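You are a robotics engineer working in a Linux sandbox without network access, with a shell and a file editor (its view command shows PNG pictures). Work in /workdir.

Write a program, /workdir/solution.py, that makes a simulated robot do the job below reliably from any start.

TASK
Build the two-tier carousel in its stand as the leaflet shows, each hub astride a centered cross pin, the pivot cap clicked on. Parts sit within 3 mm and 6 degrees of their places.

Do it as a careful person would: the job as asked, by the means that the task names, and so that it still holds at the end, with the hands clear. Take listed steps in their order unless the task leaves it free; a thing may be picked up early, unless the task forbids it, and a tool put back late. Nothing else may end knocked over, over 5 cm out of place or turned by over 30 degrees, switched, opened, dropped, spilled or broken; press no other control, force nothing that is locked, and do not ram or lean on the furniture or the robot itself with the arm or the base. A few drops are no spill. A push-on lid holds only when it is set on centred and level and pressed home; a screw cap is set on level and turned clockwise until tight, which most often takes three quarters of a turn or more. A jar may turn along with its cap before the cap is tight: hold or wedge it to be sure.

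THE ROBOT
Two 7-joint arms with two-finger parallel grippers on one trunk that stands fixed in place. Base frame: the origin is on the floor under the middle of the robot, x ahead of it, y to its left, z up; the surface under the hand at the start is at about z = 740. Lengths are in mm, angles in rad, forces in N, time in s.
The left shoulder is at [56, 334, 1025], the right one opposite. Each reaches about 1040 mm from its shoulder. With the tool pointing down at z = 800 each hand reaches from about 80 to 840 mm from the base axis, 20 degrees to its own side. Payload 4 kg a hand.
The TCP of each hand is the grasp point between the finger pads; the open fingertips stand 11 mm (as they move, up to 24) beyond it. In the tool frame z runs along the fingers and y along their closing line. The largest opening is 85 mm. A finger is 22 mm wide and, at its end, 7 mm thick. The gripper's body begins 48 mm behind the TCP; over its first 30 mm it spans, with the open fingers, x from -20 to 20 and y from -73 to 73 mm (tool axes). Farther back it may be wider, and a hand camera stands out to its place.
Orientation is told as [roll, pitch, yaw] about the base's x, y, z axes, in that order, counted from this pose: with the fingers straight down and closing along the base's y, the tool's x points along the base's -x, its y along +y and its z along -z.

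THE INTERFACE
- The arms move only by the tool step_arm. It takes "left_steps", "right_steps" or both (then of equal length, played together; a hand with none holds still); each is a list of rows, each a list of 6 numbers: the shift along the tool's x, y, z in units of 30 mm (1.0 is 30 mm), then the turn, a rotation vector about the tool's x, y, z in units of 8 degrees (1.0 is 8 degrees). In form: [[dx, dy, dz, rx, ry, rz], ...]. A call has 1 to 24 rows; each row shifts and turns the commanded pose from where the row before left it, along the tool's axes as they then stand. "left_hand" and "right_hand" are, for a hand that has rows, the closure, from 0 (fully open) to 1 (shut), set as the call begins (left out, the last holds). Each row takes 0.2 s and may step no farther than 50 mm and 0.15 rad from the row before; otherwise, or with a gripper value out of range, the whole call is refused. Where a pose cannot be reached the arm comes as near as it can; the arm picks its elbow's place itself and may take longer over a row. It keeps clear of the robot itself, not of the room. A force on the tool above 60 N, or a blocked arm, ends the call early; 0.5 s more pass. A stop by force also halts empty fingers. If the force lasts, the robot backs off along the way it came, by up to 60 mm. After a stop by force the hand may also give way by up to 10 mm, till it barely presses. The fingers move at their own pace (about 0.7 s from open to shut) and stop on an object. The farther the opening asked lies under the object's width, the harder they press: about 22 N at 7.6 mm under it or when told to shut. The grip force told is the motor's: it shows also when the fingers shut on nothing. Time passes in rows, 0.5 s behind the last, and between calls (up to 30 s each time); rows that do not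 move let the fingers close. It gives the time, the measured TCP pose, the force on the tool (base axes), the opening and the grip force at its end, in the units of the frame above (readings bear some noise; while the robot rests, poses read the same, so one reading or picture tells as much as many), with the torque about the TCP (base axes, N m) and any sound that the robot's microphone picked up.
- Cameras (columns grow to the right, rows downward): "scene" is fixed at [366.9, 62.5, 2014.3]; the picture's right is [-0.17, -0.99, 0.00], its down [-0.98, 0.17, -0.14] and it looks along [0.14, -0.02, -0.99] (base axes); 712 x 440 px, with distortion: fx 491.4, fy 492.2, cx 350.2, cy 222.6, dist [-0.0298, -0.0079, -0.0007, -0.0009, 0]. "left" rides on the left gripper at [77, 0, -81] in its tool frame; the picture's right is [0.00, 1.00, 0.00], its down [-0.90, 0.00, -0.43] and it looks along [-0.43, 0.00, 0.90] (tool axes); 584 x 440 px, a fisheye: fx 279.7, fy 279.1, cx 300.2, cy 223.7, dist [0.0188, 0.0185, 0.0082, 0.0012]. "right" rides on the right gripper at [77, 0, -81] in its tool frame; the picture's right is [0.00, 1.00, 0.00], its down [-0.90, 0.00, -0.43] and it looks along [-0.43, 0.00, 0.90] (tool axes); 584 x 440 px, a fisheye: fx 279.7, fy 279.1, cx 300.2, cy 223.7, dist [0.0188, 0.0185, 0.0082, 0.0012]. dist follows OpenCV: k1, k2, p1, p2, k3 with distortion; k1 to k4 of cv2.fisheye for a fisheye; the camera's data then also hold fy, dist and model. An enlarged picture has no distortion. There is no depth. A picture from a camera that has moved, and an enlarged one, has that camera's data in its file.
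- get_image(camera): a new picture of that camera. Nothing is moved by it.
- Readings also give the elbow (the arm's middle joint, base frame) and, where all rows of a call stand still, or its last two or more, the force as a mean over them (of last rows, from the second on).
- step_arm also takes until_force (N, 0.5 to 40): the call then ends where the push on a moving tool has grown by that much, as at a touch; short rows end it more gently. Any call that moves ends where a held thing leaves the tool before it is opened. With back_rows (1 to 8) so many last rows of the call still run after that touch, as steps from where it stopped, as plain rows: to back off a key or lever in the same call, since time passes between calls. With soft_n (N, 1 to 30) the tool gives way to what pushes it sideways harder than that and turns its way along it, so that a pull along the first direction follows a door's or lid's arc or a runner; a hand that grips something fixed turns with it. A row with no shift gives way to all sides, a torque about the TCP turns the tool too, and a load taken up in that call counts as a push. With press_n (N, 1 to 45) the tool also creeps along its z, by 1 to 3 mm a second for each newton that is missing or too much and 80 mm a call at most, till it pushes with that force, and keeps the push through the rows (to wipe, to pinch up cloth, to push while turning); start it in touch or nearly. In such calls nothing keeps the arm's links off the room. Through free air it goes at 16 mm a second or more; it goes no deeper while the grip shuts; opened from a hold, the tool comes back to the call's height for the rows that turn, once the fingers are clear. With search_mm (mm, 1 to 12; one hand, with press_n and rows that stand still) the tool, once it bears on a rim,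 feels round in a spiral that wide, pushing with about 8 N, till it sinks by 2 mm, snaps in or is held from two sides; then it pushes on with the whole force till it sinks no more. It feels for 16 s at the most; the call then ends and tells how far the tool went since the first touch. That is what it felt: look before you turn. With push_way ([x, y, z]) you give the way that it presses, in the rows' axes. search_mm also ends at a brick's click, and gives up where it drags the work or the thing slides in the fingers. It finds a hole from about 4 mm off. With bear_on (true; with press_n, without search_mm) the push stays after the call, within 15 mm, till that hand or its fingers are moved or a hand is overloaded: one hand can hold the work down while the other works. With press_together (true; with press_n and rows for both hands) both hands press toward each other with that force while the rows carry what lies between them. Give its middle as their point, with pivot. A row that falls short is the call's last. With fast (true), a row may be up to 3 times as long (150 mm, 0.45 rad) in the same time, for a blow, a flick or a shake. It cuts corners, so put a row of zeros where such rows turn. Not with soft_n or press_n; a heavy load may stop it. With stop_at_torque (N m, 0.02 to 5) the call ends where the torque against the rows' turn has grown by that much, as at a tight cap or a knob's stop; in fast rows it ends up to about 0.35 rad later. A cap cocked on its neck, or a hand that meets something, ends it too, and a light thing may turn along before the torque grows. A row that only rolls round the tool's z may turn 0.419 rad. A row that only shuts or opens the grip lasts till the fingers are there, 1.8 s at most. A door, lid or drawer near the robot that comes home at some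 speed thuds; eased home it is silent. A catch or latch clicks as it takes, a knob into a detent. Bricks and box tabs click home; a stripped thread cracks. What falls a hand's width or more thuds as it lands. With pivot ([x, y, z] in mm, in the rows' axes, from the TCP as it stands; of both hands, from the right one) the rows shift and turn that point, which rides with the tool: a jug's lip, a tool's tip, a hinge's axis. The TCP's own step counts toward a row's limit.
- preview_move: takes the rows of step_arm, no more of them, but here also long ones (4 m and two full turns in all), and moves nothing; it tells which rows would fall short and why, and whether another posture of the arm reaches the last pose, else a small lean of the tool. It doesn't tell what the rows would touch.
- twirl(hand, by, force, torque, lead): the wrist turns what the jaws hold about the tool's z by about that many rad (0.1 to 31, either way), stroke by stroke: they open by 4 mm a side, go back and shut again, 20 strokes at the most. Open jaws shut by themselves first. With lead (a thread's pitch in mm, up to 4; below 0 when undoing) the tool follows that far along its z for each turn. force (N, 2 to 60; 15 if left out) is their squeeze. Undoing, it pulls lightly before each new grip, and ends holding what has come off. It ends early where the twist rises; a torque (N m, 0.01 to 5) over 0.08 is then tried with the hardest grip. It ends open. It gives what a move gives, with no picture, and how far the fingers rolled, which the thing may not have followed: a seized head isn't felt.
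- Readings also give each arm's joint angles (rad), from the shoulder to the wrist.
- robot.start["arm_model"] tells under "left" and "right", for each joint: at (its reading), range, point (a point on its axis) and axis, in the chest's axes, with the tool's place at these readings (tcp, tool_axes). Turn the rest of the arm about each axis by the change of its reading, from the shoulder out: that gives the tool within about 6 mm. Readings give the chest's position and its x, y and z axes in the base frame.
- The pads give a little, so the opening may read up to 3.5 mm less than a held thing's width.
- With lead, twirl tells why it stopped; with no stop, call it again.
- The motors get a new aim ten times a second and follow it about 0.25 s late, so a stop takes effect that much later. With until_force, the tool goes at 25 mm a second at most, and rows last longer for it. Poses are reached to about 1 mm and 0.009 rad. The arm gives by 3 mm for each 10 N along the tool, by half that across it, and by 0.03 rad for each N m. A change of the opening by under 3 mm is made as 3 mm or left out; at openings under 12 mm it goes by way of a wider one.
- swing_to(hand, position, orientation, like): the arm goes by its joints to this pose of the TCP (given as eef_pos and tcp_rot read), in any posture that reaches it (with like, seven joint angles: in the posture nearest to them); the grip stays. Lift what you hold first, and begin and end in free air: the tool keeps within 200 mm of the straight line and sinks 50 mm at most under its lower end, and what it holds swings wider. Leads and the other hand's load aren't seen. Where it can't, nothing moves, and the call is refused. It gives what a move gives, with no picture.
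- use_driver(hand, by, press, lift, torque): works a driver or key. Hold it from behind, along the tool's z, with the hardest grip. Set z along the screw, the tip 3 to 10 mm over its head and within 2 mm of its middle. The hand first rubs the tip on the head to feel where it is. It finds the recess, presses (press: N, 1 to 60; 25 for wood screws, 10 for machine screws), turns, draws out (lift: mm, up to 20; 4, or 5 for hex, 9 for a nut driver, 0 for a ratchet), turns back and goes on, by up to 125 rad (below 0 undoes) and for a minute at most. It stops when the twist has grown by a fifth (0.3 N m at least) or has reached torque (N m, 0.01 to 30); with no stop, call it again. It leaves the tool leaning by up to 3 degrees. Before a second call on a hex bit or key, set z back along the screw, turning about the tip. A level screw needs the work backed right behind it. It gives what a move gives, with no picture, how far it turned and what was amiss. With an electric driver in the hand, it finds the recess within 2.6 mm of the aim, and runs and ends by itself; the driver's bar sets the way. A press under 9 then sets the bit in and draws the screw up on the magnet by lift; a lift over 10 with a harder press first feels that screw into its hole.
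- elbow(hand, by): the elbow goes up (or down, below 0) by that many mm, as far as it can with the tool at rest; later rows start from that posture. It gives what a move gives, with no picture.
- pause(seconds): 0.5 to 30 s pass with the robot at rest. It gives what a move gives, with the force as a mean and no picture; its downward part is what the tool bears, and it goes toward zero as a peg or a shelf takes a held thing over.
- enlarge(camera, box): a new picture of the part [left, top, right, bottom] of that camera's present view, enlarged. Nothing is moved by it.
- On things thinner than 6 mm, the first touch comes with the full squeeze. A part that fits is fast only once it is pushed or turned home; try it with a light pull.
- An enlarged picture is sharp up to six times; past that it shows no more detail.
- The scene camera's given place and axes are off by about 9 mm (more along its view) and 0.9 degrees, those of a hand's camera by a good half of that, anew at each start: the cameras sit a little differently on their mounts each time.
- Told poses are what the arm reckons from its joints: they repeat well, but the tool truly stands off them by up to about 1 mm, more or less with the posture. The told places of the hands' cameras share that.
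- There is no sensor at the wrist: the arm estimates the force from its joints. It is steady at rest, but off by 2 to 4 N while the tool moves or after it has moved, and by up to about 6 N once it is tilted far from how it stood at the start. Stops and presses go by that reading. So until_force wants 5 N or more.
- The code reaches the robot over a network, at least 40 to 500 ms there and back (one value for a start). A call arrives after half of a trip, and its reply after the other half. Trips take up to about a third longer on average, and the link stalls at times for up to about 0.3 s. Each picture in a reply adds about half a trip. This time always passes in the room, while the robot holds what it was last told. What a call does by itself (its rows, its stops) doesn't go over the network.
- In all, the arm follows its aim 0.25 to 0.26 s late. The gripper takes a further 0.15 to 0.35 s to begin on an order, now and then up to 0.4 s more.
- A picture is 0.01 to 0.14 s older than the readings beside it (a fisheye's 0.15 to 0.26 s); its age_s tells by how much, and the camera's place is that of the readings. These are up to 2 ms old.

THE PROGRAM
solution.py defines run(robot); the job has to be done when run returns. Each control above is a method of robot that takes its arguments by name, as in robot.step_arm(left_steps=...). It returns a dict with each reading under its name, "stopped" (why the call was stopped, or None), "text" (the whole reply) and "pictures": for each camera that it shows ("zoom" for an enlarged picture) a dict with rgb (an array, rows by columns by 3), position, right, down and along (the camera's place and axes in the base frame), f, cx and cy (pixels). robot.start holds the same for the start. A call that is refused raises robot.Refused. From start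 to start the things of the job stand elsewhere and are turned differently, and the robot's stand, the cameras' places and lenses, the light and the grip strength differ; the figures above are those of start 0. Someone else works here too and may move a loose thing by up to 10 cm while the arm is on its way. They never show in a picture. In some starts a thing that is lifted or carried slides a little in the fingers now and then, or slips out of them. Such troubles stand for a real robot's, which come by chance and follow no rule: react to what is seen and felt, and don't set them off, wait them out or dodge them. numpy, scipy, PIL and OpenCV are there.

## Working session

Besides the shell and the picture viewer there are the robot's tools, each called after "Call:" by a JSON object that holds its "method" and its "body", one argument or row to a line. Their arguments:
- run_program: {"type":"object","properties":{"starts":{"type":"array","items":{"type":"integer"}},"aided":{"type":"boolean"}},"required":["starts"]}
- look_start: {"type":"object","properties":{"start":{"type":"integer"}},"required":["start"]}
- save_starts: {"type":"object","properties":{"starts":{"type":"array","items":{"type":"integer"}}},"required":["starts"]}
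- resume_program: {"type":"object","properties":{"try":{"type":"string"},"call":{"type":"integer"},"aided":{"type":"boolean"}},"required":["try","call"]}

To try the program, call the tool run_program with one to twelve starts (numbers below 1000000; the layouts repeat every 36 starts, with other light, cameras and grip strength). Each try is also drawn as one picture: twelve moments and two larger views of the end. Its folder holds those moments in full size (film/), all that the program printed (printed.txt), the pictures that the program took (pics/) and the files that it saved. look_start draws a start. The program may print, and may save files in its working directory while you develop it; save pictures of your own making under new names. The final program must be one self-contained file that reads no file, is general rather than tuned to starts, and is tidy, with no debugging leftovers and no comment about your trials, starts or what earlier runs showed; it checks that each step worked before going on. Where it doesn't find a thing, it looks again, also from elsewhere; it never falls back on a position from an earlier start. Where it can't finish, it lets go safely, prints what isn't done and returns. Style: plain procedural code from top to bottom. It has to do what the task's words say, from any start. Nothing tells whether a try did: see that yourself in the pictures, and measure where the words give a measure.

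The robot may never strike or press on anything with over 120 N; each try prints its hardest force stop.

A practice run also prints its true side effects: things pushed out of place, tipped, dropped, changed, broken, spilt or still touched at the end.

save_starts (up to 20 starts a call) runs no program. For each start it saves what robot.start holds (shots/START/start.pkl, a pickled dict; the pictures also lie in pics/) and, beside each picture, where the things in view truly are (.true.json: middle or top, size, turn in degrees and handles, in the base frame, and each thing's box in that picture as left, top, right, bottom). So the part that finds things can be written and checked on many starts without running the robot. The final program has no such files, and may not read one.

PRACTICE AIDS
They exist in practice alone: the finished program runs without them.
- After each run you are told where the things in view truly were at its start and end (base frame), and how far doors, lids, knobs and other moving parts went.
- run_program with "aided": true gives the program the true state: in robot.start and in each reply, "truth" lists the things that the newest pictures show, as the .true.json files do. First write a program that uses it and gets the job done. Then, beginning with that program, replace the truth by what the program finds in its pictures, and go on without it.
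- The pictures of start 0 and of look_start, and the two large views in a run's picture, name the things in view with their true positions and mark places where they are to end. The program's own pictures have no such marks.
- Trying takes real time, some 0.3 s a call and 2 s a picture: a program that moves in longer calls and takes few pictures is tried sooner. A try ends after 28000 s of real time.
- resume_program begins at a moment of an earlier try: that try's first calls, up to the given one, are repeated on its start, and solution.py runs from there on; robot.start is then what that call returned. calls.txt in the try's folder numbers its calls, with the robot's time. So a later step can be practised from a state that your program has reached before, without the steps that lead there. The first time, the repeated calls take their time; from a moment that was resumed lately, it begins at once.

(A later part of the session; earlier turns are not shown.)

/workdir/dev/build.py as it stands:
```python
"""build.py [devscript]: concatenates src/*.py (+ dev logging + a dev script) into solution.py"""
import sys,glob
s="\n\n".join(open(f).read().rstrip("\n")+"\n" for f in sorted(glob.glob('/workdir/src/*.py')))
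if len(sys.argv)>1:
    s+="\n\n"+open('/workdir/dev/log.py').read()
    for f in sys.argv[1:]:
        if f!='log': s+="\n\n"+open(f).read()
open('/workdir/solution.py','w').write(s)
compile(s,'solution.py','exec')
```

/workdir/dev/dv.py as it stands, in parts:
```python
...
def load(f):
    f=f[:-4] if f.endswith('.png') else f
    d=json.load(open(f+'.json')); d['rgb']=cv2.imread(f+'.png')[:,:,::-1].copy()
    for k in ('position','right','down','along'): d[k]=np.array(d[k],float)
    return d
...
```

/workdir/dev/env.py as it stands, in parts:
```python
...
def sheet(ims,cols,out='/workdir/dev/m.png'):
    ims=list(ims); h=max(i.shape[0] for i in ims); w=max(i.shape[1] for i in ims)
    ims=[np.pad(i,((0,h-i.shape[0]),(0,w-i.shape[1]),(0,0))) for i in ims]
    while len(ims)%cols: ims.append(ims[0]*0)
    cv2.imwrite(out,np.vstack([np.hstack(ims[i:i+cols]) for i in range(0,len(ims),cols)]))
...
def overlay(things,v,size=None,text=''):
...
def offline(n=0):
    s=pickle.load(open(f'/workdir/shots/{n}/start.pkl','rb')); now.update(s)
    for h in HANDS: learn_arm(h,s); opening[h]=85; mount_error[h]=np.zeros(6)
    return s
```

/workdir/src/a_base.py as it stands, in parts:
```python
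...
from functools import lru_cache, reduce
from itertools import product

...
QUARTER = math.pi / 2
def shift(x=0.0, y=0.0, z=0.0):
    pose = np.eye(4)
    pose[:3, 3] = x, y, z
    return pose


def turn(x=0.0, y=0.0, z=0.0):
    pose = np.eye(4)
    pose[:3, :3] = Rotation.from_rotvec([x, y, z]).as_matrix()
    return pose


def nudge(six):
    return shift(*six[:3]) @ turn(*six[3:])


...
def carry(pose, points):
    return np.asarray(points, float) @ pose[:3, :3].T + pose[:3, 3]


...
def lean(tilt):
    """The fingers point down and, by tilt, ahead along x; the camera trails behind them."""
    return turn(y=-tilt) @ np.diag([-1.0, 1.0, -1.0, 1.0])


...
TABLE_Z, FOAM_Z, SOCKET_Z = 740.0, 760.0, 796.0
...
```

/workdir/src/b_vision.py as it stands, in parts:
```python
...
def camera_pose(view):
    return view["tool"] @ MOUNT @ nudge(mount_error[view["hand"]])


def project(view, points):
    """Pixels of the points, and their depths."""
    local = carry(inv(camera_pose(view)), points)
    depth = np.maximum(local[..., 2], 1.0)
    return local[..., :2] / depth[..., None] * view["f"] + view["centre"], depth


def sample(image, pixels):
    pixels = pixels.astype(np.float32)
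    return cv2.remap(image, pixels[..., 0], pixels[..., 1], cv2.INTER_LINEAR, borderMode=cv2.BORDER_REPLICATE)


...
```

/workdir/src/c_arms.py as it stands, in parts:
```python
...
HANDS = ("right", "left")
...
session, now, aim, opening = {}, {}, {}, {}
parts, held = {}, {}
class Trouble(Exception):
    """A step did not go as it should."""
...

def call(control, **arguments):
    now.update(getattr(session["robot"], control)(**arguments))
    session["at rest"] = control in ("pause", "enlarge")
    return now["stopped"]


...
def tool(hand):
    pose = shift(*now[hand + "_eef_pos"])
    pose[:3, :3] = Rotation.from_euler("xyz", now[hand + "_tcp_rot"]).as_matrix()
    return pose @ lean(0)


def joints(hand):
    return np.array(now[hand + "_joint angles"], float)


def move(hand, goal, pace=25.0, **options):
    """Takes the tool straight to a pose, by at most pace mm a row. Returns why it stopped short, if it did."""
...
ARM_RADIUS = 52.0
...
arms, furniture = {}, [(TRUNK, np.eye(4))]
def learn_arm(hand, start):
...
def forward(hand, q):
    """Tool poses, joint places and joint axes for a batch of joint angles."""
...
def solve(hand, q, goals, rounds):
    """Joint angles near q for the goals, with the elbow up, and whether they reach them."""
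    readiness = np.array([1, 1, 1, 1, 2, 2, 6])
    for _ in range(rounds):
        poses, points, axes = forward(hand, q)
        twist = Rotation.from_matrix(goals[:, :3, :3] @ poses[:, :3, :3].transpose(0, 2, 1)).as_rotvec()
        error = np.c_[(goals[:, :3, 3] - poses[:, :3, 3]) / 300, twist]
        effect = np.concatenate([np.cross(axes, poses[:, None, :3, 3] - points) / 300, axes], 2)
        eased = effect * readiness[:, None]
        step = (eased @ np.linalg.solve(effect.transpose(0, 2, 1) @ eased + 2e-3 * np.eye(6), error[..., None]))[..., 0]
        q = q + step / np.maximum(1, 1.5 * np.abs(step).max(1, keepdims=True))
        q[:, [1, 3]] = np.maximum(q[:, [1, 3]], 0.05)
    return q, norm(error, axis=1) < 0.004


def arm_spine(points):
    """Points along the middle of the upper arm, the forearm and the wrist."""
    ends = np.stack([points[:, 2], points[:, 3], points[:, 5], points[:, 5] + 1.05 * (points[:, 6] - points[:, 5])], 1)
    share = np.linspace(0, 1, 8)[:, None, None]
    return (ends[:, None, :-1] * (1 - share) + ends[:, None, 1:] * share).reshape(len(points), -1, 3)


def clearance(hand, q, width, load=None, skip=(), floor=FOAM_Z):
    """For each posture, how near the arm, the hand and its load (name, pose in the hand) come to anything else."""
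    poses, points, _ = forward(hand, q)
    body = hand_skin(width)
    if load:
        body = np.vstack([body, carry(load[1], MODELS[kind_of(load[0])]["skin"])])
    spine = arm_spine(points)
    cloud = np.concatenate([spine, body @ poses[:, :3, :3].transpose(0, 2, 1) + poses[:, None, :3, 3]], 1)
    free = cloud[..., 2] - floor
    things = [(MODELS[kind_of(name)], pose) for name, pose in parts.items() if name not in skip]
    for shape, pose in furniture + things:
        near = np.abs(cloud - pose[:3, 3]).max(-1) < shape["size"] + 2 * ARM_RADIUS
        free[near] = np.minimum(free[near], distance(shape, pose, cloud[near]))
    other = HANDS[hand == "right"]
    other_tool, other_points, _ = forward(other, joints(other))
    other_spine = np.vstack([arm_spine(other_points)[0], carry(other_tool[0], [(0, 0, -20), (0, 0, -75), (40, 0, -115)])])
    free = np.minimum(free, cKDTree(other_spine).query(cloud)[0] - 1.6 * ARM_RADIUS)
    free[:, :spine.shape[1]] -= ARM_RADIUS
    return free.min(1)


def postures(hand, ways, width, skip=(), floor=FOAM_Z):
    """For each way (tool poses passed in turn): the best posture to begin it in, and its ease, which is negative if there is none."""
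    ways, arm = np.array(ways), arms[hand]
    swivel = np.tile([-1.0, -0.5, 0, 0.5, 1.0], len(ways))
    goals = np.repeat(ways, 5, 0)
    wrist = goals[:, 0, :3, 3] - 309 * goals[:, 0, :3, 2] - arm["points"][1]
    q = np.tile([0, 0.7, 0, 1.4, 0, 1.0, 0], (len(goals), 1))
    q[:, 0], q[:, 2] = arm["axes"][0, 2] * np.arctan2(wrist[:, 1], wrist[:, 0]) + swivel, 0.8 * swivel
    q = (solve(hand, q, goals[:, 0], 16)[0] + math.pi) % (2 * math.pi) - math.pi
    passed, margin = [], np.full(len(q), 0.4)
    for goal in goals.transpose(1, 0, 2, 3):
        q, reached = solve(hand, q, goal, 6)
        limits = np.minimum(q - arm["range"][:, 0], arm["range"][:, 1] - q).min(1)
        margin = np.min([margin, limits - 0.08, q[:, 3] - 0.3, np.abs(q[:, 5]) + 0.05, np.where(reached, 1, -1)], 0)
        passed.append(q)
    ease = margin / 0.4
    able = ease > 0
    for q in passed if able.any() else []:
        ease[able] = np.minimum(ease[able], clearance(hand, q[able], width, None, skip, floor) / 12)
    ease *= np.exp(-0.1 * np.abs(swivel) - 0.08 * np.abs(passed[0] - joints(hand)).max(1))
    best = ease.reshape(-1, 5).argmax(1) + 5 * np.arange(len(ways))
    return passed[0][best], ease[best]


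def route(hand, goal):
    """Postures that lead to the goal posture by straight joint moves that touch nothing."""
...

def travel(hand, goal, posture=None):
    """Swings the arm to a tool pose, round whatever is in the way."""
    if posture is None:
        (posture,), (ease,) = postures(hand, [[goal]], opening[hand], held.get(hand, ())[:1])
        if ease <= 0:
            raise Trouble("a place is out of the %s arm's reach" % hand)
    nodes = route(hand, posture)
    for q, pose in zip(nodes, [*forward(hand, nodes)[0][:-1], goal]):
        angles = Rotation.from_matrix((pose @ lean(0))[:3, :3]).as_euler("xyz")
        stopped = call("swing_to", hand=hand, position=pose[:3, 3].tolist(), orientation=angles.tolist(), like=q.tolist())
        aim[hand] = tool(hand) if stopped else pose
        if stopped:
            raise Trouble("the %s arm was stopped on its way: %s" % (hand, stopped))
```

```bash
cd /workdir && python3 - <<'EOF'
s=open('/workdir/src/c_arms.py').read()
s=s.replace("        q[:, [1, 3]] = np.maximum(q[:, [1, 3]], 0.05)\n","        q[:, [1, 3]] = np.maximum(q[:, [1, 3]], [-0.6, 0.05])\n")
open('/workdir/src/c_arms.py','w').write(s)
EOF
cat > /tmp/t1.py <<'EOF'
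exec(open('/workdir/dev/env.py').read())
offline(0)
A=np.arange(-150,181,15); print(' '*18,' '.join('%4d'%a for a in A))
for X,Y in ((530,80),(530,-40),(530,-160),(430,80),(430,-40),(430,-160),(330,80),(330,-40),(330,-160)):
  parts['socket']=shift(X,Y,796); parts['pole']=shift(X,Y,796)
  for h in HANDS:
   for lo in (875,1020):
    ways=[[shift(X,Y,z)@turn(z=a)@shift(-7,0,0)@lean(0.72) for z in np.linspace(1130,lo,5)] for a in np.radians(A)]
    o=HANDS[h=='right']; keep=now[o+'_joint angles']
    now[o+'_joint angles']=postures(o,[[shift(350,(650 if o=='left' else -700),1080)@turn(z=math.pi)@lean(0)]],85)[0][0]
    q,e=postures(h,ways,30,('pole',)); print('%3d %4d %5s %4d'%(X,Y,h,lo),' '.join('%4.1f'%v if v>0 else '   .' for v in e)); now[o+'_joint angles']=keep
EOF
python3 /tmp/t1.py
```

```text
                   -150 -135 -120 -105  -90  -75  -60  -45  -30  -15    0   15   30   45   60   75   90  105  120  135  150  165  180
530   80 right  875    .    .    .    .    .    .    .  0.0  0.9  0.9  1.0  0.9  0.8  0.4  0.7  0.7  0.7  0.7  0.4    .    .    .    .
530   80 right 1020    .    .    .    .    .    .    .  0.0  0.9  0.9  1.0  1.0  0.9  0.4  0.7  0.7  0.7  0.7  0.4    .    .    .    .
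530   80  left  875    .    .  0.4  0.7  0.7  0.7  0.6  0.4  0.1  0.5  0.7  0.9  0.9  0.9  0.6  0.0    .    .    .    .    .    .    .
530   80  left 1020    .    .  0.4  0.7  0.7  0.7  0.7  0.7  0.1  0.9  0.9  0.9  0.9  0.9  0.6  0.0    .    .    .    .    .    .    .
530  -40 right  875    .    .    .    .    .    .  0.4  0.9  0.9  0.9  1.0  0.7  0.2  0.5  0.7  0.7  0.7  0.7  0.4    .    .    .    .
530  -40 right 1020    .    .    .    .    .    .  0.4  0.9  0.9  0.9  1.0  0.9  0.2  0.7  0.7  0.7  0.7  0.7  0.4    .    .    .    .
530  -40  left  875    .    .  0.4  0.7  0.7  0.7  0.7  0.5  0.6  0.9  0.9  0.9  0.9  0.5    .    .    .    .    .    .    .    .    .
530  -40  left 1020    .    .  0.4  0.7  0.7  0.7  0.7  0.5  0.8  0.9  0.9  0.9  0.9  0.5    .    .    .    .    .    .    .    .    .
530 -160 right  875    .    .    .    .    .  0.5  0.9  0.9  0.9  0.7  0.4  0.2  0.2  0.4  0.6  0.7  0.7  0.7  0.2    .    .    .    .
530 -160 right 1020    .    .    .    .    .  0.5  0.9  0.9  0.9  0.9  0.9  0.2  0.6  0.7  0.7  0.7  0.7  0.7  0.2    .    .    .    .
530 -160  left  875    .    .    .  0.7  0.7  0.7  0.6  0.2  0.8  0.9  0.9  0.8    .    .    .    .    .    .    .    .    .    .    .
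530 -160  left 1020    .    .    .  0.7  0.7  0.7  0.6  0.2  0.9  0.9  0.9  0.8    .    .    .    .    .    .    .    .    .    .    .
430   80 right  875    .    .    .    .    .    .    .  0.3  0.9  0.9  0.9  0.9  0.7  0.4  0.5  0.7  0.7  0.7  0.7  0.5    .    .    .
430   80 right 1020    .    .    .    .    .    .    .  0.3  0.9  0.9  0.9  0.9  0.9  0.4  0.6  0.7  0.7  0.7  0.7  0.5    .    .    .
430   80  left  875  0.0  0.4  0.7  0.7  0.7  0.4  0.1    .    .  0.1  0.3  0.6  0.9  0.8  0.6  0.2    .    .    .    .    .    .    .
430   80  left 1020  0.0  0.4  0.7  0.7  0.7  0.7  0.5  0.4  0.3  0.6  0.8  0.9  0.9  0.8  0.6  0.2    .    .    .    .    .    .    .
430  -40 right  875    .    .    .    .    .    .  0.5  0.9  0.9  0.9  0.5  0.3  0.1  0.1  0.2  0.4  0.7  0.7  0.7  0.4  0.0    .    .
430  -40 right 1020    .    .    .    .    .    .  0.5  0.9  0.9  0.9  0.9  0.8  0.6  0.4  0.5  0.7  0.7  0.7  0.7  0.4  0.0    .    .
430  -40  left  875    .  0.5  0.7  0.7  0.7  0.6  0.4    .  0.5  0.7  0.9  0.8  0.8  0.5    .    .    .    .    .    .    .    .    .
430  -40  left 1020    .  0.5  0.7  0.7  0.7  0.7  0.7    .  0.9  0.9  0.9  0.8  0.8  0.5    .    .    .    .    .    .    .    .    .
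430 -160 right  875    .    .    .    .  0.2  0.6  0.8  0.9  0.6  0.2    .    .    .    .  0.1  0.4  0.7  0.7  0.6  0.2    .    .    .
430 -160 right 1020    .    .    .    .  0.2  0.6  0.8  0.9  0.9  0.7  0.4  0.3  0.2  0.3  0.5  0.7  0.7  0.7  0.6  0.2    .    .    .
430 -160  left  875    .  0.3  0.7  0.7  0.7  0.7  0.4  0.5  0.8  0.8  0.8  0.8  0.3    .    .    .    .    .    .    .    .    .    .
430 -160  left 1020    .  0.3  0.7  0.7  0.7  0.7  0.5  0.7  0.9  0.8  0.8  0.8  0.4    .    .    .    .    .    .    .    .    .    .
330   80 right  875    .    .    .    .    .    .    .  0.2  0.6  0.9  0.9  0.8  0.4  0.2  0.1  0.2  0.4  0.7  0.7  0.7  0.5  0.0    .
330   80 right 1020    .    .    .    .    .    .    .  0.2  0.6  0.9  0.9  0.9  0.9  0.7  0.1  0.6  0.7  0.7  0.7  0.7  0.5  0.0    .
330   80  left  875  0.4  0.6  0.7  0.4  0.1    .    .    .    .    .  0.1  0.4  0.7  0.5  0.4  0.1    .    .    .    .    .    .    .
330   80  left 1020  0.4  0.6  0.7  0.7  0.5  0.3  0.1  0.1  0.1  0.3  0.5  0.8  0.8  0.5  0.4  0.1    .    .    .    .    .    .    .
330  -40 right  875    .    .    .    .    .    .  0.3  0.5  0.9  0.7  0.3    .    .    .    .    .  0.2  0.5  0.7  0.7  0.4  0.1    .
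330  -40 right 1020    .    .    .    .    .    .  0.3  0.5  0.9  0.9  0.8  0.5  0.3  0.2  0.2  0.3  0.6  0.7  0.7  0.7  0.4  0.1    .
330  -40  left  875  0.5  0.7  0.7  0.6  0.3  0.1  0.0    .  0.2  0.5  0.8  0.8  0.6  0.2    .    .    .    .    .    .    .    .    .
330  -40  left 1020  0.5  0.7  0.7  0.7  0.7  0.5  0.4  0.5  0.7  0.8  0.8  0.8  0.6  0.2    .    .    .    .    .    .    .    .    .
330 -160 right  875    .    .    .    .  0.2  0.3  0.6  0.6  0.3    .    .    .    .    .    .    .  0.1  0.4  0.6  0.4  0.2    .    .
330 -160 right 1020    .    .    .    .  0.2  0.3  0.6  0.8  0.7  0.4  0.2  0.0    .    .  0.1  0.3  0.5  0.7  0.6  0.4  0.2    .    .
330 -160  left  875  0.4  0.7  0.7  0.7  0.7  0.5  0.2  0.7  0.8  0.8  0.8  0.6    .    .    .    .    .    .    .    .    .    .    .
330 -160  left 1020  0.4  0.7  0.7  0.7  0.7  0.7  0.2  0.8  0.8  0.8  0.8  0.7  0.2    .    .    .    .    .    .    .    .    .    .
```

```bash
cd /workdir && python3 - <<'EOF'
s=open('/workdir/src/c_arms.py').read()
s=s.replace('''    other = HANDS[hand == "right"]
    other_tool, other_points, _ = forward(other, joints(other))
    other_spine = np.vstack([arm_spine(other_points)[0], carry(other_tool[0], [(0, 0, -20), (0, 0, -75), (40, 0, -115)])])
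    free = np.minimum(free, cKDTree(other_spine).query(cloud)[0] - 1.6 * ARM_RADIUS)
''','''    other = other_hand(hand)
    if other not in skip:
        wrist = carry(tool(other), [(0, 0, -20), (0, 0, -75), (40, 0, -115)])
        other_spine = np.vstack([arm_spine(forward(other, joints(other))[1])[0], wrist])
        free = np.minimum(free, cKDTree(other_spine).query(cloud)[0] - 1.5 * ARM_RADIUS)
''')
s=s.replace('''def call(control''','''def other_hand(hand):
    return HANDS[hand == "right"]


def call(control''')
s=s.replace("clearance(hand, q[able], width, None, skip, floor)","clearance(hand, q[able], width, None, (*skip, other_hand(hand)), floor)")
s=s.replace('''def travel(hand, goal, posture=None):
    """Swings the arm to a tool pose, round whatever is in the way."""
    if posture is None:
        (posture,), (ease,) = postures(hand, [[goal]], opening[hand], held.get(hand, ())[:1])
        if ease <= 0:
            raise Trouble("a place is out of the %s arm's reach" % hand)
    nodes = route(hand, posture)
''','''def travel(hand, goal, posture):
    """Swings the arm to a tool pose, round whatever is in the way."""
    nodes = route(hand, posture)
''')
s+='''

def begin(hand, ways, liking=1.0):
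    """Takes the tool to the start of the easiest of these ways, and returns that way."""
    q, ease = postures(hand, ways, opening[hand], held.get(hand, ())[:1])
    best = np.argmax(ease * liking)
    if ease[best] <= 0:
        raise Trouble("a place is out of the %s arm's reach" % hand)
    travel(hand, ways[best][0], q[best])
    return ways[best]


def park(hand):
    place = shift(300, 520 if hand == "left" else -520, 1080)
    if norm(tool(hand)[:3, 3] - place[:3, 3]) > 20:
        begin(hand, [[place @ turn(z=k * math.pi / 4) @ lean(0)] for k in range(8)])
'''
open('/workdir/src/c_arms.py','w').write(s)
EOF
cat > src/d_find.py <<'EOF'
# ---------------------------------------------------------------- finding the parts

def overlook(hand, point, height=350.0):
    """A picture from above of what lies round a point."""
    tilts = (0.0, 0.25, -0.25, 0.5, -0.5)
    choices = [(turn(z=k * QUARTER) @ way @ lean(0), math.exp(-2 * abs(tilt)))
               for k in range(4) for tilt in tilts for way in (turn(y=tilt), turn(x=tilt))]
    begin(hand, [[shift(*point) @ pose @ turn(y=0.17) @ shift(z=-height) @ turn(y=-0.17) @ shift(*-MOUNT[:3, 3])]
                 for pose, _ in choices], np.array([liking for _, liking in choices]))
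    return look(hand, point, 0.57 * height)


def level_grid(low, high, z, pitch):
    x, y = np.meshgrid(np.arange(low[0], high[0], pitch), np.arange(low[1], high[1], pitch))
    return np.dstack([x, y, np.full_like(x, z)])


def calibrate(hand, spot):
    """Finds how a camera sits on its mount, from the speckles of the foam round a spot as several poses show them."""
    stops = [(0, 0, -95, 0, 0, 0.9), (0, 0, -95, 0, 0, 0), (0, 0, -95, 0, 0, -0.9), (0, 0, -200, 0, 0, -0.9), (0, 0, -200, 0, 0, 0.9),
             (-30, 50, -135, 0, 0, 0), (30, -50, -135, 0, 0, 0), (0, 0, -120, 0, 0.4, 0), (0, 0, -120, 0, -0.3, 0)]
    outward = spot - arms[hand]["points"][1]
    above = [shift(*spot) @ turn(z=math.atan2(outward[1], outward[0])) @ lean(tilt) @ turn(z=math.pi) for tilt in (0.1, 0.3, 0.5)]
    views = []
    for pose in begin(hand, [[pose @ nudge(stop) for stop in stops] for pose in above], np.array([1, 0.8, 0.6])):
        move(hand, pose, 45)
        views.append(look(hand, spot, 0.5 * norm(pose[:3, 3] - spot) + 40))
    grid, sift, marks = level_grid(spot - 100, spot + 100, FOAM_Z, 0.4), cv2.SIFT_create(1500, contrastThreshold=0.02), []
    for view in views:
        grey = np.exp(sample(view["image"], project(view, grid)[0])).mean(-1)
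        keys, codes = sift.detectAndCompute(np.clip(grey * 100 / np.median(grey), 0, 255).astype(np.uint8), None)
        points = grid[0, 0] + 0.4 * np.array([(*key.pt, 0) for key in keys])
        marks.append((points, project(view, points)[0], codes))
    pairs = []
    for i, j in combinations(range(len(views)), 2):
        found = cv2.BFMatcher().knnMatch(marks[i][2], marks[j][2], k=2)
        same = np.array([(a.queryIdx, a.trainIdx) for a, b in found if a.distance < 0.7 * b.distance], int).reshape(-1, 2)
        if len(same) >= 15:
            apart = marks[i][0][same[:, 0]] - marks[j][0][same[:, 1]]
            same = same[norm(apart - np.median(apart, 0), axis=1) < 4]
        if len(same) >= 15:
            same = same[::max(1, len(same) // 80)]
            pairs.append((views[i], marks[i][1][same[:, 0]], views[j], marks[j][1][same[:, 1]]))
    if len(pairs) < 12:
        raise Trouble("the %s camera saw too little of the foam" % hand)

    def on_foam(view, pixels, z):
        camera = camera_pose(view)
        rays = np.c_[(pixels - view["centre"]) / view["f"], np.ones(len(pixels))] @ camera[:3, :3].T
        return (camera[:2, 3] + rays[:, :2] * (z - camera[2, 3]) / rays[:, 2:]).ravel()

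    def mismatch(x):
        mount_error[hand] = x[:6]
        z = FOAM_Z + x[6]
        return np.concatenate([on_foam(a, in_a, z) - on_foam(b, in_b, z) for a, in_a, b, in_b in pairs] + [np.full(50, 0.3 * x[6])])

    mount_error[hand] = least_squares(mismatch, np.zeros(7), loss="soft_l1", f_scale=0.3, x_scale=[1, 1, 1] + [0.005] * 3 + [1]).x[:6]
EOF
sed -i 's/from itertools import product/from itertools import combinations, product/' src/a_base.py
cat > dev/log.py <<'EOF'
import pickle as _pickle, time as _time
np.set_printoptions(suppress=True, precision=2, linewidth=170)
_LOG = open("log.txt", "a")
_DEV = dict(n=0, views=0, fits=0)
def say(*a):
    print(*a, file=_LOG, flush=True)
def desc(T):
    return f"{np.round(T[:3,3],2)} rpy {np.round(Rotation.from_matrix(T[:3,:3]).as_euler('xyz',degrees=True),2)}"
_call = call
def call(control, **a):
    r = _call(control, **a); _DEV["n"] += 1
    h = a.get("hand") or a.get("camera") or ("left" if "left_steps" in a else "right" if "right_steps" in a else _DEV.get("h", "right")); _DEV["h"] = h
    o = {k: v for k, v in a.items() if k not in ("hand", "camera", "position", "orientation", "like", h + "_steps", "seconds")}
    if control != "enlarge":
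        say(f"  #{_DEV['n']} t{now['time']:.0f} {control[:5]} {h[0]} n{len(a.get(h + '_steps', []))} {o or ''} p{now[h+'_eef_pos']} F{now[h+'_force']} M{now[h+'_moment']} w{now[h+'_width']} q{np.round(joints(h),2)}", r or "", now.get("sound", "") or "")
        if r or "ound" in now["text"] or "search_mm" in a: say("     text:", " | ".join(l for l in now["text"].splitlines() if not l.startswith(("left_", "right_", "chest", "time"))))
    return r
def pack(v):
    return dict(v, image=cv2.imencode(".png", np.round(np.exp(v["image"]) - 12).astype(np.uint8))[1])
_look = look
def look(*a, **k):
    v = _look(*a, **k); v["id"] = _DEV["n"]
    _pickle.dump(pack(v), open(f"v{v['id']:04d}.pkl", "wb"))
    return v
def snapshot(tag):
    _pickle.dump(dict(n=_DEV["n"], parts=parts, held=held, aim=aim, opening=opening, arms=arms, furniture=furniture, mount_error=mount_error,
                      session={k: v for k, v in session.items() if k != "robot"}), open(f"s_{tag}.pkl", "wb"))
    say("SNAPSHOT", tag, "call", _DEV["n"])
def restore(robot, path):
    s = _pickle.load(open(path, "rb")); _DEV["n"] = s["n"]; now.update(robot.start); session.update(s["session"], robot=robot)
    for k in ("parts", "held", "aim", "opening", "arms", "mount_error"): globals()[k].update(s[k])
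    furniture[:] = s["furniture"]
EOF
cat > dev/r_survey.py <<'EOF'
def run(robot):
    now.update(robot.start)
    session.update({"robot": robot, "at rest": True, "lenses": robot.start["pictures"]})
    for hand in HANDS:
        learn_arm(hand, robot.start)
        aim[hand], opening[hand], mount_error[hand] = tool(hand), 85.0, np.zeros(6)
    t = _time.time()
    park("left")
    for p in ((400, -190), (720, -190), (720, -520), (400, -520)):
        overlook("right", np.array([*p, FOAM_Z]))
    park("right")
    for p in ((400, 440), (400, 140), (720, 140), (720, 440)):
        overlook("left", np.array([*p, FOAM_Z]))
    snapshot("survey")
    print("wall", _time.time() - t, "sim", now["time"])
EOF
python3 dev/build.py dev/r_survey.py
```

```text
(no output)
```

Call:
{"method": "run_program", "body": {
  "starts": [8,6,13]
}}

```text
start 8: the program ran to its end; ended at 47 s after 26 calls; force stops 0; side effects: none; picture: runs/009_start8/film.png
truly, at the start (base frame, mm): carousel stand middle [333.0, -160.0, 768.0], turned 5.0 degrees; carousel pole middle [657.0, -441.0, 781.0], turned -2.0 degrees; cross pin middle [541.0, -615.0, 775.0], turned -92.0 degrees; tray hub middle [576.0, -321.0, 778.0], turned -92.0 degrees; carousel tray middle [342.0, 200.0, 753.0], turned -170.0 degrees; tray partition middle [621.0, 286.0, 771.0], turned -2.0 degrees; tray partition middle [620.0, 250.0, 771.0], turned -2.0 degrees; tray partition middle [619.0, 214.0, 771.0], turned -2.0 degrees; tray partition middle [617.0, 178.0, 771.0], turned -2.0 degrees; retaining collar middle [571.0, -468.0, 769.0], turned -92.0 degrees; cross pin middle [581.0, -616.0, 775.0], turned -92.0 degrees; tray hub middle [573.0, -394.0, 778.0], turned -92.0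 degrees; carousel tray middle [354.0, -420.0, 753.0], turned 87.0 degrees; tray partition middle [616.0, 142.0, 771.0], turned -2.0 degrees; tray partition middle [615.0, 106.0, 771.0], turned -2.0 degrees; tray partition middle [614.0, 70.0, 771.0], turned -2.0 degrees
truly, at the end (base frame, mm): carousel stand middle [333.0, -160.0, 768.0], turned 5.0 degrees; carousel pole middle [657.0, -441.0, 781.0], turned -2.0 degrees; cross pin middle [541.0, -615.0, 775.0], turned -92.0 degrees; tray hub middle [576.0, -321.0, 778.0], turned -92.0 degrees; carousel tray middle [342.0, 200.0, 753.0], turned -170.0 degrees; tray partition middle [621.0, 286.0, 771.0], turned -2.0 degrees; tray partition middle [620.0, 250.0, 771.0], turned -2.0 degrees; tray partition middle [619.0, 214.0, 771.0], turned -2.0 degrees; tray partition middle [617.0, 178.0, 771.0], turned -2.0 degrees; retaining collar middle [571.0, -468.0, 769.0], turned -92.0 degrees; cross pin middle [581.0, -616.0, 775.0], turned -92.0 degrees; tray hub middle [573.0, -394.0, 778.0], turned -92.0 degrees; carousel tray middle [354.0, -420.0, 753.0], turned 87.0 degrees; tray partition middle [616.0, 142.0, 771.0], turned -2.0 degrees; tray partition middle [615.0, 106.0, 771.0], turned -2.0 degrees; tray partition middle [614.0, 70.0, 771.0], turned -2.0 degrees
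wall 29.628601551055908 sim 46.4

start 6: the program ran to its end; ended at 44 s after 26 calls; force stops 0; side effects: none; picture: runs/009_start6/film.png
truly, at the start (base frame, mm): carousel stand middle [517.0, 8.0, 768.0], turned 121.0 degrees; carousel pole middle [842.0, -210.0, 781.0], turned 0.0 degrees; cross pin middle [733.0, -388.0, 775.0], turned -90.0 degrees; tray hub middle [757.0, -93.0, 778.0], turned -90.0 degrees; carousel tray middle [510.0, 456.0, 753.0], turned 79.0 degrees; tray partition middle [775.0, 484.0, 771.0], turned 0.0 degrees; tray partition middle [775.0, 448.0, 771.0], turned 0.0 degrees; tray partition middle [775.0, 412.0, 771.0], turned 0.0 degrees; tray partition middle [775.0, 376.0, 771.0], turned 0.0 degrees; retaining collar middle [757.0, -240.0, 769.0], turned -90.0 degrees; cross pin middle [773.0, -388.0, 775.0], turned -90.0 degrees; tray hub middle [757.0, -166.0, 778.0], turned -90.0 degrees; carousel tray middle [504.0, -367.0, 753.0], turned 172.0 degrees; tray partition middle [775.0, 340.0, 771.0], turned 0.0 degrees; tray partition middle [775.0, 304.0, 771.0], turned 0.0 degrees; tray partition middle [775.0, 268.0, 771.0], turned 0.0 degrees
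truly, at the end (base frame, mm): carousel stand middle [517.0, 8.0, 768.0], turned 121.0 degrees; carousel pole middle [842.0, -210.0, 781.0], turned 0.0 degrees; cross pin middle [733.0, -388.0, 775.0], turned -90.0 degrees; tray hub middle [757.0, -93.0, 778.0], turned -90.0 degrees; carousel tray middle [510.0, 456.0, 753.0], turned 79.0 degrees; tray partition middle [775.0, 484.0, 771.0], turned 0.0 degrees; tray partition middle [775.0, 448.0, 771.0], turned 0.0 degrees; tray partition middle [775.0, 412.0, 771.0], turned 0.0 degrees; tray partition middle [775.0, 376.0, 771.0], turned 0.0 degrees; retaining collar middle [757.0, -240.0, 769.0], turned -90.0 degrees; cross pin middle [773.0, -388.0, 775.0], turned -90.0 degrees; tray hub middle [757.0, -166.0, 778.0], turned -90.0 degrees; carousel tray middle [504.0, -367.0, 753.0], turned 172.0 degrees; tray partition middle [775.0, 340.0, 771.0], turned 0.0 degrees; tray partition middle [775.0, 304.0, 771.0], turned 0.0 degrees; tray partition middle [775.0, 268.0, 771.0], turned 0.0 degrees
wall 27.991453886032104 sim 43.5

start 13: the program ran to its end; ended at 44 s after 26 calls; force stops 0; side effects: none; picture: runs/009_start13/film.png
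truly, at the start (base frame, mm): carousel stand middle [489.0, -69.0, 768.0], turned 82.0 degrees; carousel pole middle [805.0, -275.0, 781.0], turned 6.0 degrees; cross pin middle [715.0, -463.0, 775.0], turned -84.0 degrees; tray hub middle [708.0, -167.0, 778.0], turned -84.0 degrees; carousel tray middle [489.0, 298.0, 753.0], turned 116.0 degrees; tray partition middle [765.0, 436.0, 771.0], turned 0.0 degrees; tray partition middle [765.0, 400.0, 771.0], turned 0.0 degrees; tray partition middle [765.0, 364.0, 771.0], turned 0.0 degrees; tray partition middle [765.0, 328.0, 771.0], turned 0.0 degrees; retaining collar middle [724.0, -314.0, 769.0], turned -84.0 degrees; cross pin middle [755.0, -459.0, 775.0], turned -84.0 degrees; tray hub middle [716.0, -240.0, 778.0], turned -84.0 degrees; carousel tray middle [471.0, -363.0, 753.0], turned 5.0 degrees; tray partition middle [765.0, 292.0, 771.0], turned 0.0 degrees; tray partition middle [765.0, 256.0, 771.0], turned 0.0 degrees; tray partition middle [765.0, 220.0, 771.0], turned 0.0 degrees
truly, at the end (base frame, mm): carousel stand middle [489.0, -69.0, 768.0], turned 82.0 degrees; carousel pole middle [805.0, -275.0, 781.0], turned 6.0 degrees; cross pin middle [715.0, -463.0, 775.0], turned -84.0 degrees; tray hub middle [708.0, -167.0, 778.0], turned -84.0 degrees; carousel tray middle [489.0, 298.0, 753.0], turned 116.0 degrees; tray partition middle [765.0, 436.0, 771.0], turned 0.0 degrees; tray partition middle [765.0, 400.0, 771.0], turned 0.0 degrees; tray partition middle [765.0, 364.0, 771.0], turned 0.0 degrees; tray partition middle [765.0, 328.0, 771.0], turned 0.0 degrees; retaining collar middle [724.0, -314.0, 769.0], turned -84.0 degrees; cross pin middle [755.0, -459.0, 775.0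], turned -84.0 degrees; tray hub middle [716.0, -240.0, 778.0], turned -84.0 degrees; carousel tray middle [471.0, -363.0, 753.0], turned 5.0 degrees; tray partition middle [765.0, 292.0, 771.0], turned 0.0 degrees; tray partition middle [765.0, 256.0, 771.0], turned 0.0 degrees; tray partition middle [765.0, 220.0, 771.0], turned 0.0 degrees
wall 27.537121772766113 sim 44.0
```

```bash
cd /workdir
cat >> dev/env.py <<'EOF'
def loadview(f):
    v=pickle.load(open(f,'rb')); v['image']=np.log(cv2.imdecode(v['image'],cv2.IMREAD_COLOR).astype(np.float32)+12); return v
def loadviews(run): return [loadview(f) for f in sorted(glob.glob(f'/workdir/runs/{run}/v0*.pkl'))]
def loadstate(f):
    s=pickle.load(open(f,'rb')); session.update(s['session'])
    for k in ("parts", "held", "aim", "opening", "arms", "mount_error"): globals()[k].clear(); globals()[k].update(s[k])
    furniture[:]=s['furniture']
EOF
ls -la --time-style=full-iso runs/009*/log.txt; cat runs/009_start8/log.txt | cut -c1-200; cat > /tmp/t.py <<'EOF'
exec(open('/workdir/dev/env.py').read())
offline(0)
ims=[]
for r in ('009_start8','009_start6'):
    ims+=[overlay([],v,400) for v in loadviews(r)]
sheet(ims,4)
EOF
python3 /tmp/t.py
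```

```text
-rw-r--r-- 1 agent agent 2508 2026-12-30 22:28:28.017133564 +0000 runs/009_start13/log.txt
-rw-r--r-- 1 agent agent 2515 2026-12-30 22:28:28.450434594 +0000 runs/009_start6/log.txt
-rw-r--r-- 1 agent agent 2537 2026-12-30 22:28:30.131988026 +0000 runs/009_start8/log.txt
  #1 t3 swing l n0  p[299.4, 519.5, 1080.5] F[1.8, -2.9, -2.4] M[0.41, 0.2, -0.07] w85.0 q[-0.77 -0.01 -0.1   1.76 -0.    1.39  2.24]  
  #2 t8 swing r n0  p[399.8, -326.6, 1024.3] F[-0.2, 0.9, -0.1] M[-0.14, -0.1, -0.11] w85.0 q[-0.11  0.11 -0.13  1.82  0.01  1.21  1.55]  
  #3 t9 pause r n0  p[399.9, -326.5, 1024.0] F[-0.1, 0.8, -0.1] M[-0.13, -0.09, -0.11] w85.0 q[-0.11  0.11 -0.13  1.82  0.01  1.21  1.55]  
  #5 t15 swing r n0  p[583.7, -190.0, 1024.4] F[-2.2, 0.0, 1.8] M[-0.12, -0.41, -0.23] w85.0 q[ 0.27  0.58  0.02  1.13 -0.01  1.44 -0.25]  
  #6 t16 pause r n0  p[583.7, -190.1, 1024.6] F[-2.2, -0.1, 1.8] M[-0.1, -0.41, -0.23] w85.0 q[ 0.27  0.58  0.02  1.13 -0.01  1.44 -0.25]  
  #8 t19 swing r n0  p[583.2, -520.6, 1024.1] F[-0.8, 1.4, 0.8] M[-0.22, -0.13, -0.04] w85.0 q[-0.36  0.62 -0.01  1.06  0.01  1.46  0.35]  
  #9 t20 pause r n0  p[583.4, -520.0, 1024.1] F[-0.8, 1.3, 0.8] M[-0.22, -0.13, -0.04] w85.0 q[-0.35  0.62 -0.01  1.06  0.01  1.46  0.35]  
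  #11 t24 swing r n0  p[263.7, -520.1, 1024.0] F[0.2, 1.4, 0.3] M[-0.25, -0.03, -0.11] w85.0 q[-0.68 -0.04  0.08  1.98  0.    1.2   0.75]  
  #12 t25 pause r n0  p[263.7, -520.1, 1024.0] F[0.3, 1.3, 0.3] M[-0.24, -0.01, -0.11] w85.0 q[-0.68 -0.04  0.08  1.97  0.    1.2   0.75]  
  #14 t27 swing r n0  p[300.4, -519.7, 1080.5] F[-1.0, 1.3, 0.3] M[-0.27, -0.19, -0.18] w85.0 q[-0.63 -0.01  0.04  1.76  0.    1.39  0.67]  
  #15 t29 swing l n0  p[400.1, 575.8, 1023.8] F[-2.2, -1.8, -1.4] M[0.44, -0.34, -0.02] w85.0 q[-0.71  0.3  -0.1   1.58  0.03  1.27  2.17]  
  #16 t30 pause l n0  p[400.1, 575.8, 1024.0] F[-2.0, -1.9, -1.1] M[0.48, -0.31, -0.02] w85.0 q[-0.71  0.29 -0.1   1.58  0.03  1.27  2.17]  
  #18 t33 swing l n0  p[399.7, 276.2, 1024.2] F[-1.8, 0.3, -0.5] M[0.06, -0.21, 0.01] w85.0 q[ 0.02  0.12 -0.15  1.8   0.02  1.22  1.39]  
  #19 t35 pause l n0  p[400.0, 276.6, 1024.1] F[-1.9, 0.4, -0.5] M[0.07, -0.24, 0.01] w85.0 q[ 0.02  0.12 -0.15  1.8   0.02  1.22  1.4 ]  
  #21 t41 swing l n0  p[584.2, 140.0, 1023.5] F[-1.4, -0.5, -2.3] M[0.18, -0.2, 0.0] w85.0 q[ 0.37  0.62  0.05  1.05 -0.03  1.47 -0.32]  
  #22 t42 pause l n0  p[584.1, 140.1, 1023.8] F[-1.4, -0.5, -2.3] M[0.17, -0.19, 0.02] w85.0 q[ 0.37  0.62  0.05  1.05 -0.03  1.47 -0.32]  
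  #24 t45 swing l n0  p[583.4, 440.1, 1024.4] F[-1.7, -2.0, -1.5] M[0.4, -0.31, 0.11] w85.0 q[-0.2   0.56  0.01  1.15 -0.01  1.43  0.21]  
  #25 t46 pause l n0  p[583.7, 439.8, 1024.0] F[-1.7, -2.0, -1.6] M[0.43, -0.31, 0.13] w85.0 q[-0.2   0.56  0.01  1.15 -0.01  1.43  0.21]  
SNAPSHOT survey call 26
```

View /workdir/dev/m.png

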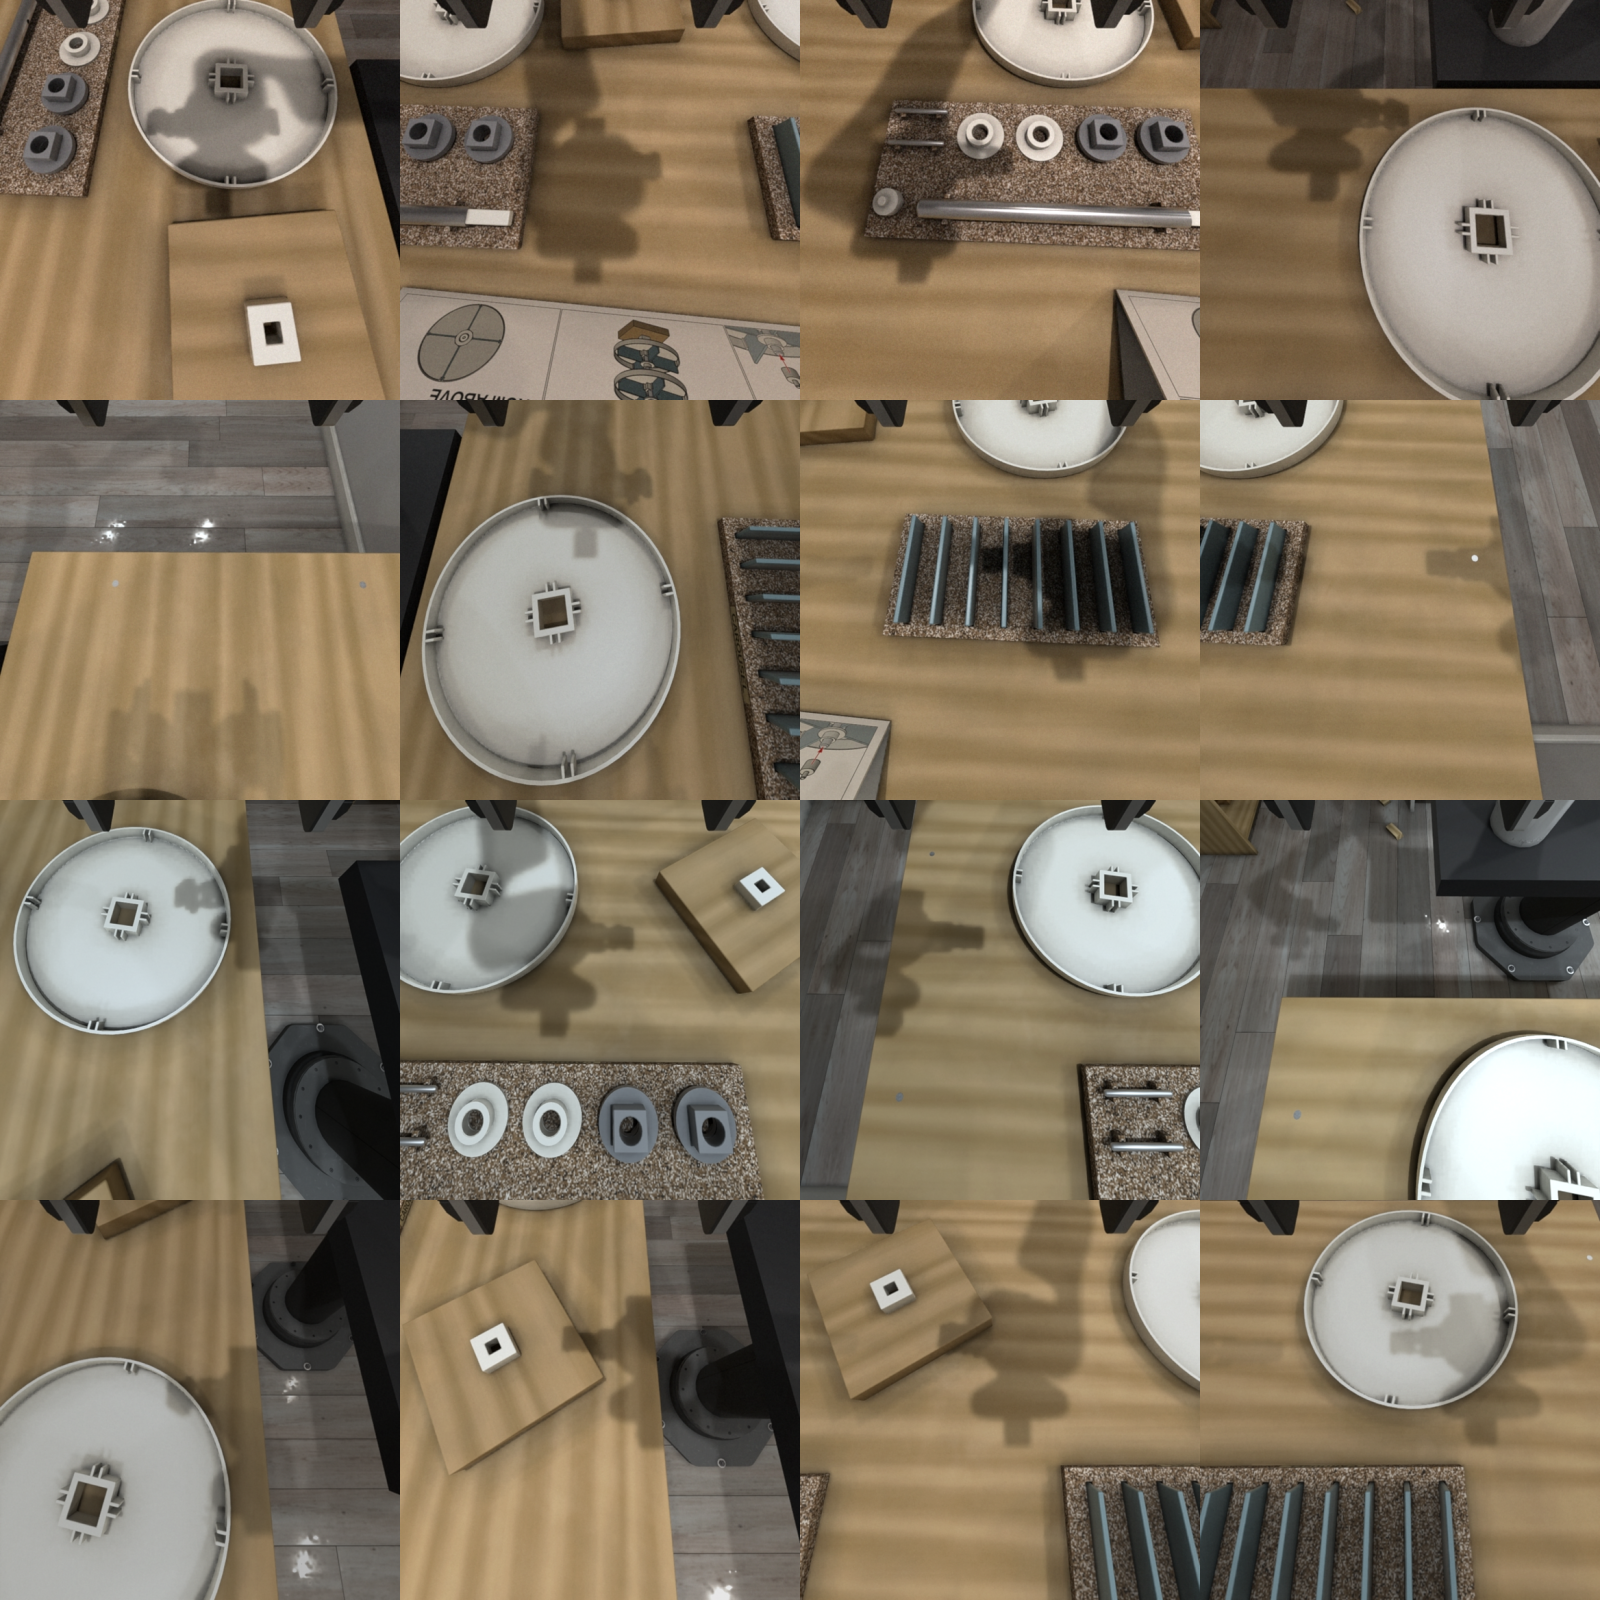

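```bash
cd /workdir && python3 - <<'EOF'
s=open('/workdir/src/d_find.py').read()
old=s[s.index("def overlook"):s.index("def level_grid")]
new='''def overlook(hand, point, height=310.0):
    """A picture from above of what lies round a point."""
    choices = [(turn(z=k * math.pi) @ way, math.exp(-2 * abs(tilt)))
               for k in range(2) for tilt in (0.0, 0.2, -0.2, 0.4, -0.4, 0.6, -0.6) for way in (turn(y=tilt), turn(x=tilt))]
    begin(hand, [[shift(*point) @ way @ lean(0) @ shift(z=-height)] for way, _ in choices], np.array([liking for _, liking in choices]))
    return look(hand, point, 300)


'''
s=s.replace(old,new)
open('/workdir/src/d_find.py','w').write(s)
s=open('/workdir/dev/r_survey.py').read()
s=s.replace("((400, -190), (720, -190), (720, -520), (400, -520))","((400, -130), (720, -150), (720, -480), (400, -480))").replace("((400, 440), (400, 140), (720, 140), (720, 440))","((400, 330), (720, 140), (720, 400))")
open('/workdir/dev/r_survey.py','w').write(s)
EOF
python3 dev/build.py dev/r_survey.py
```

```text
(no output)
```

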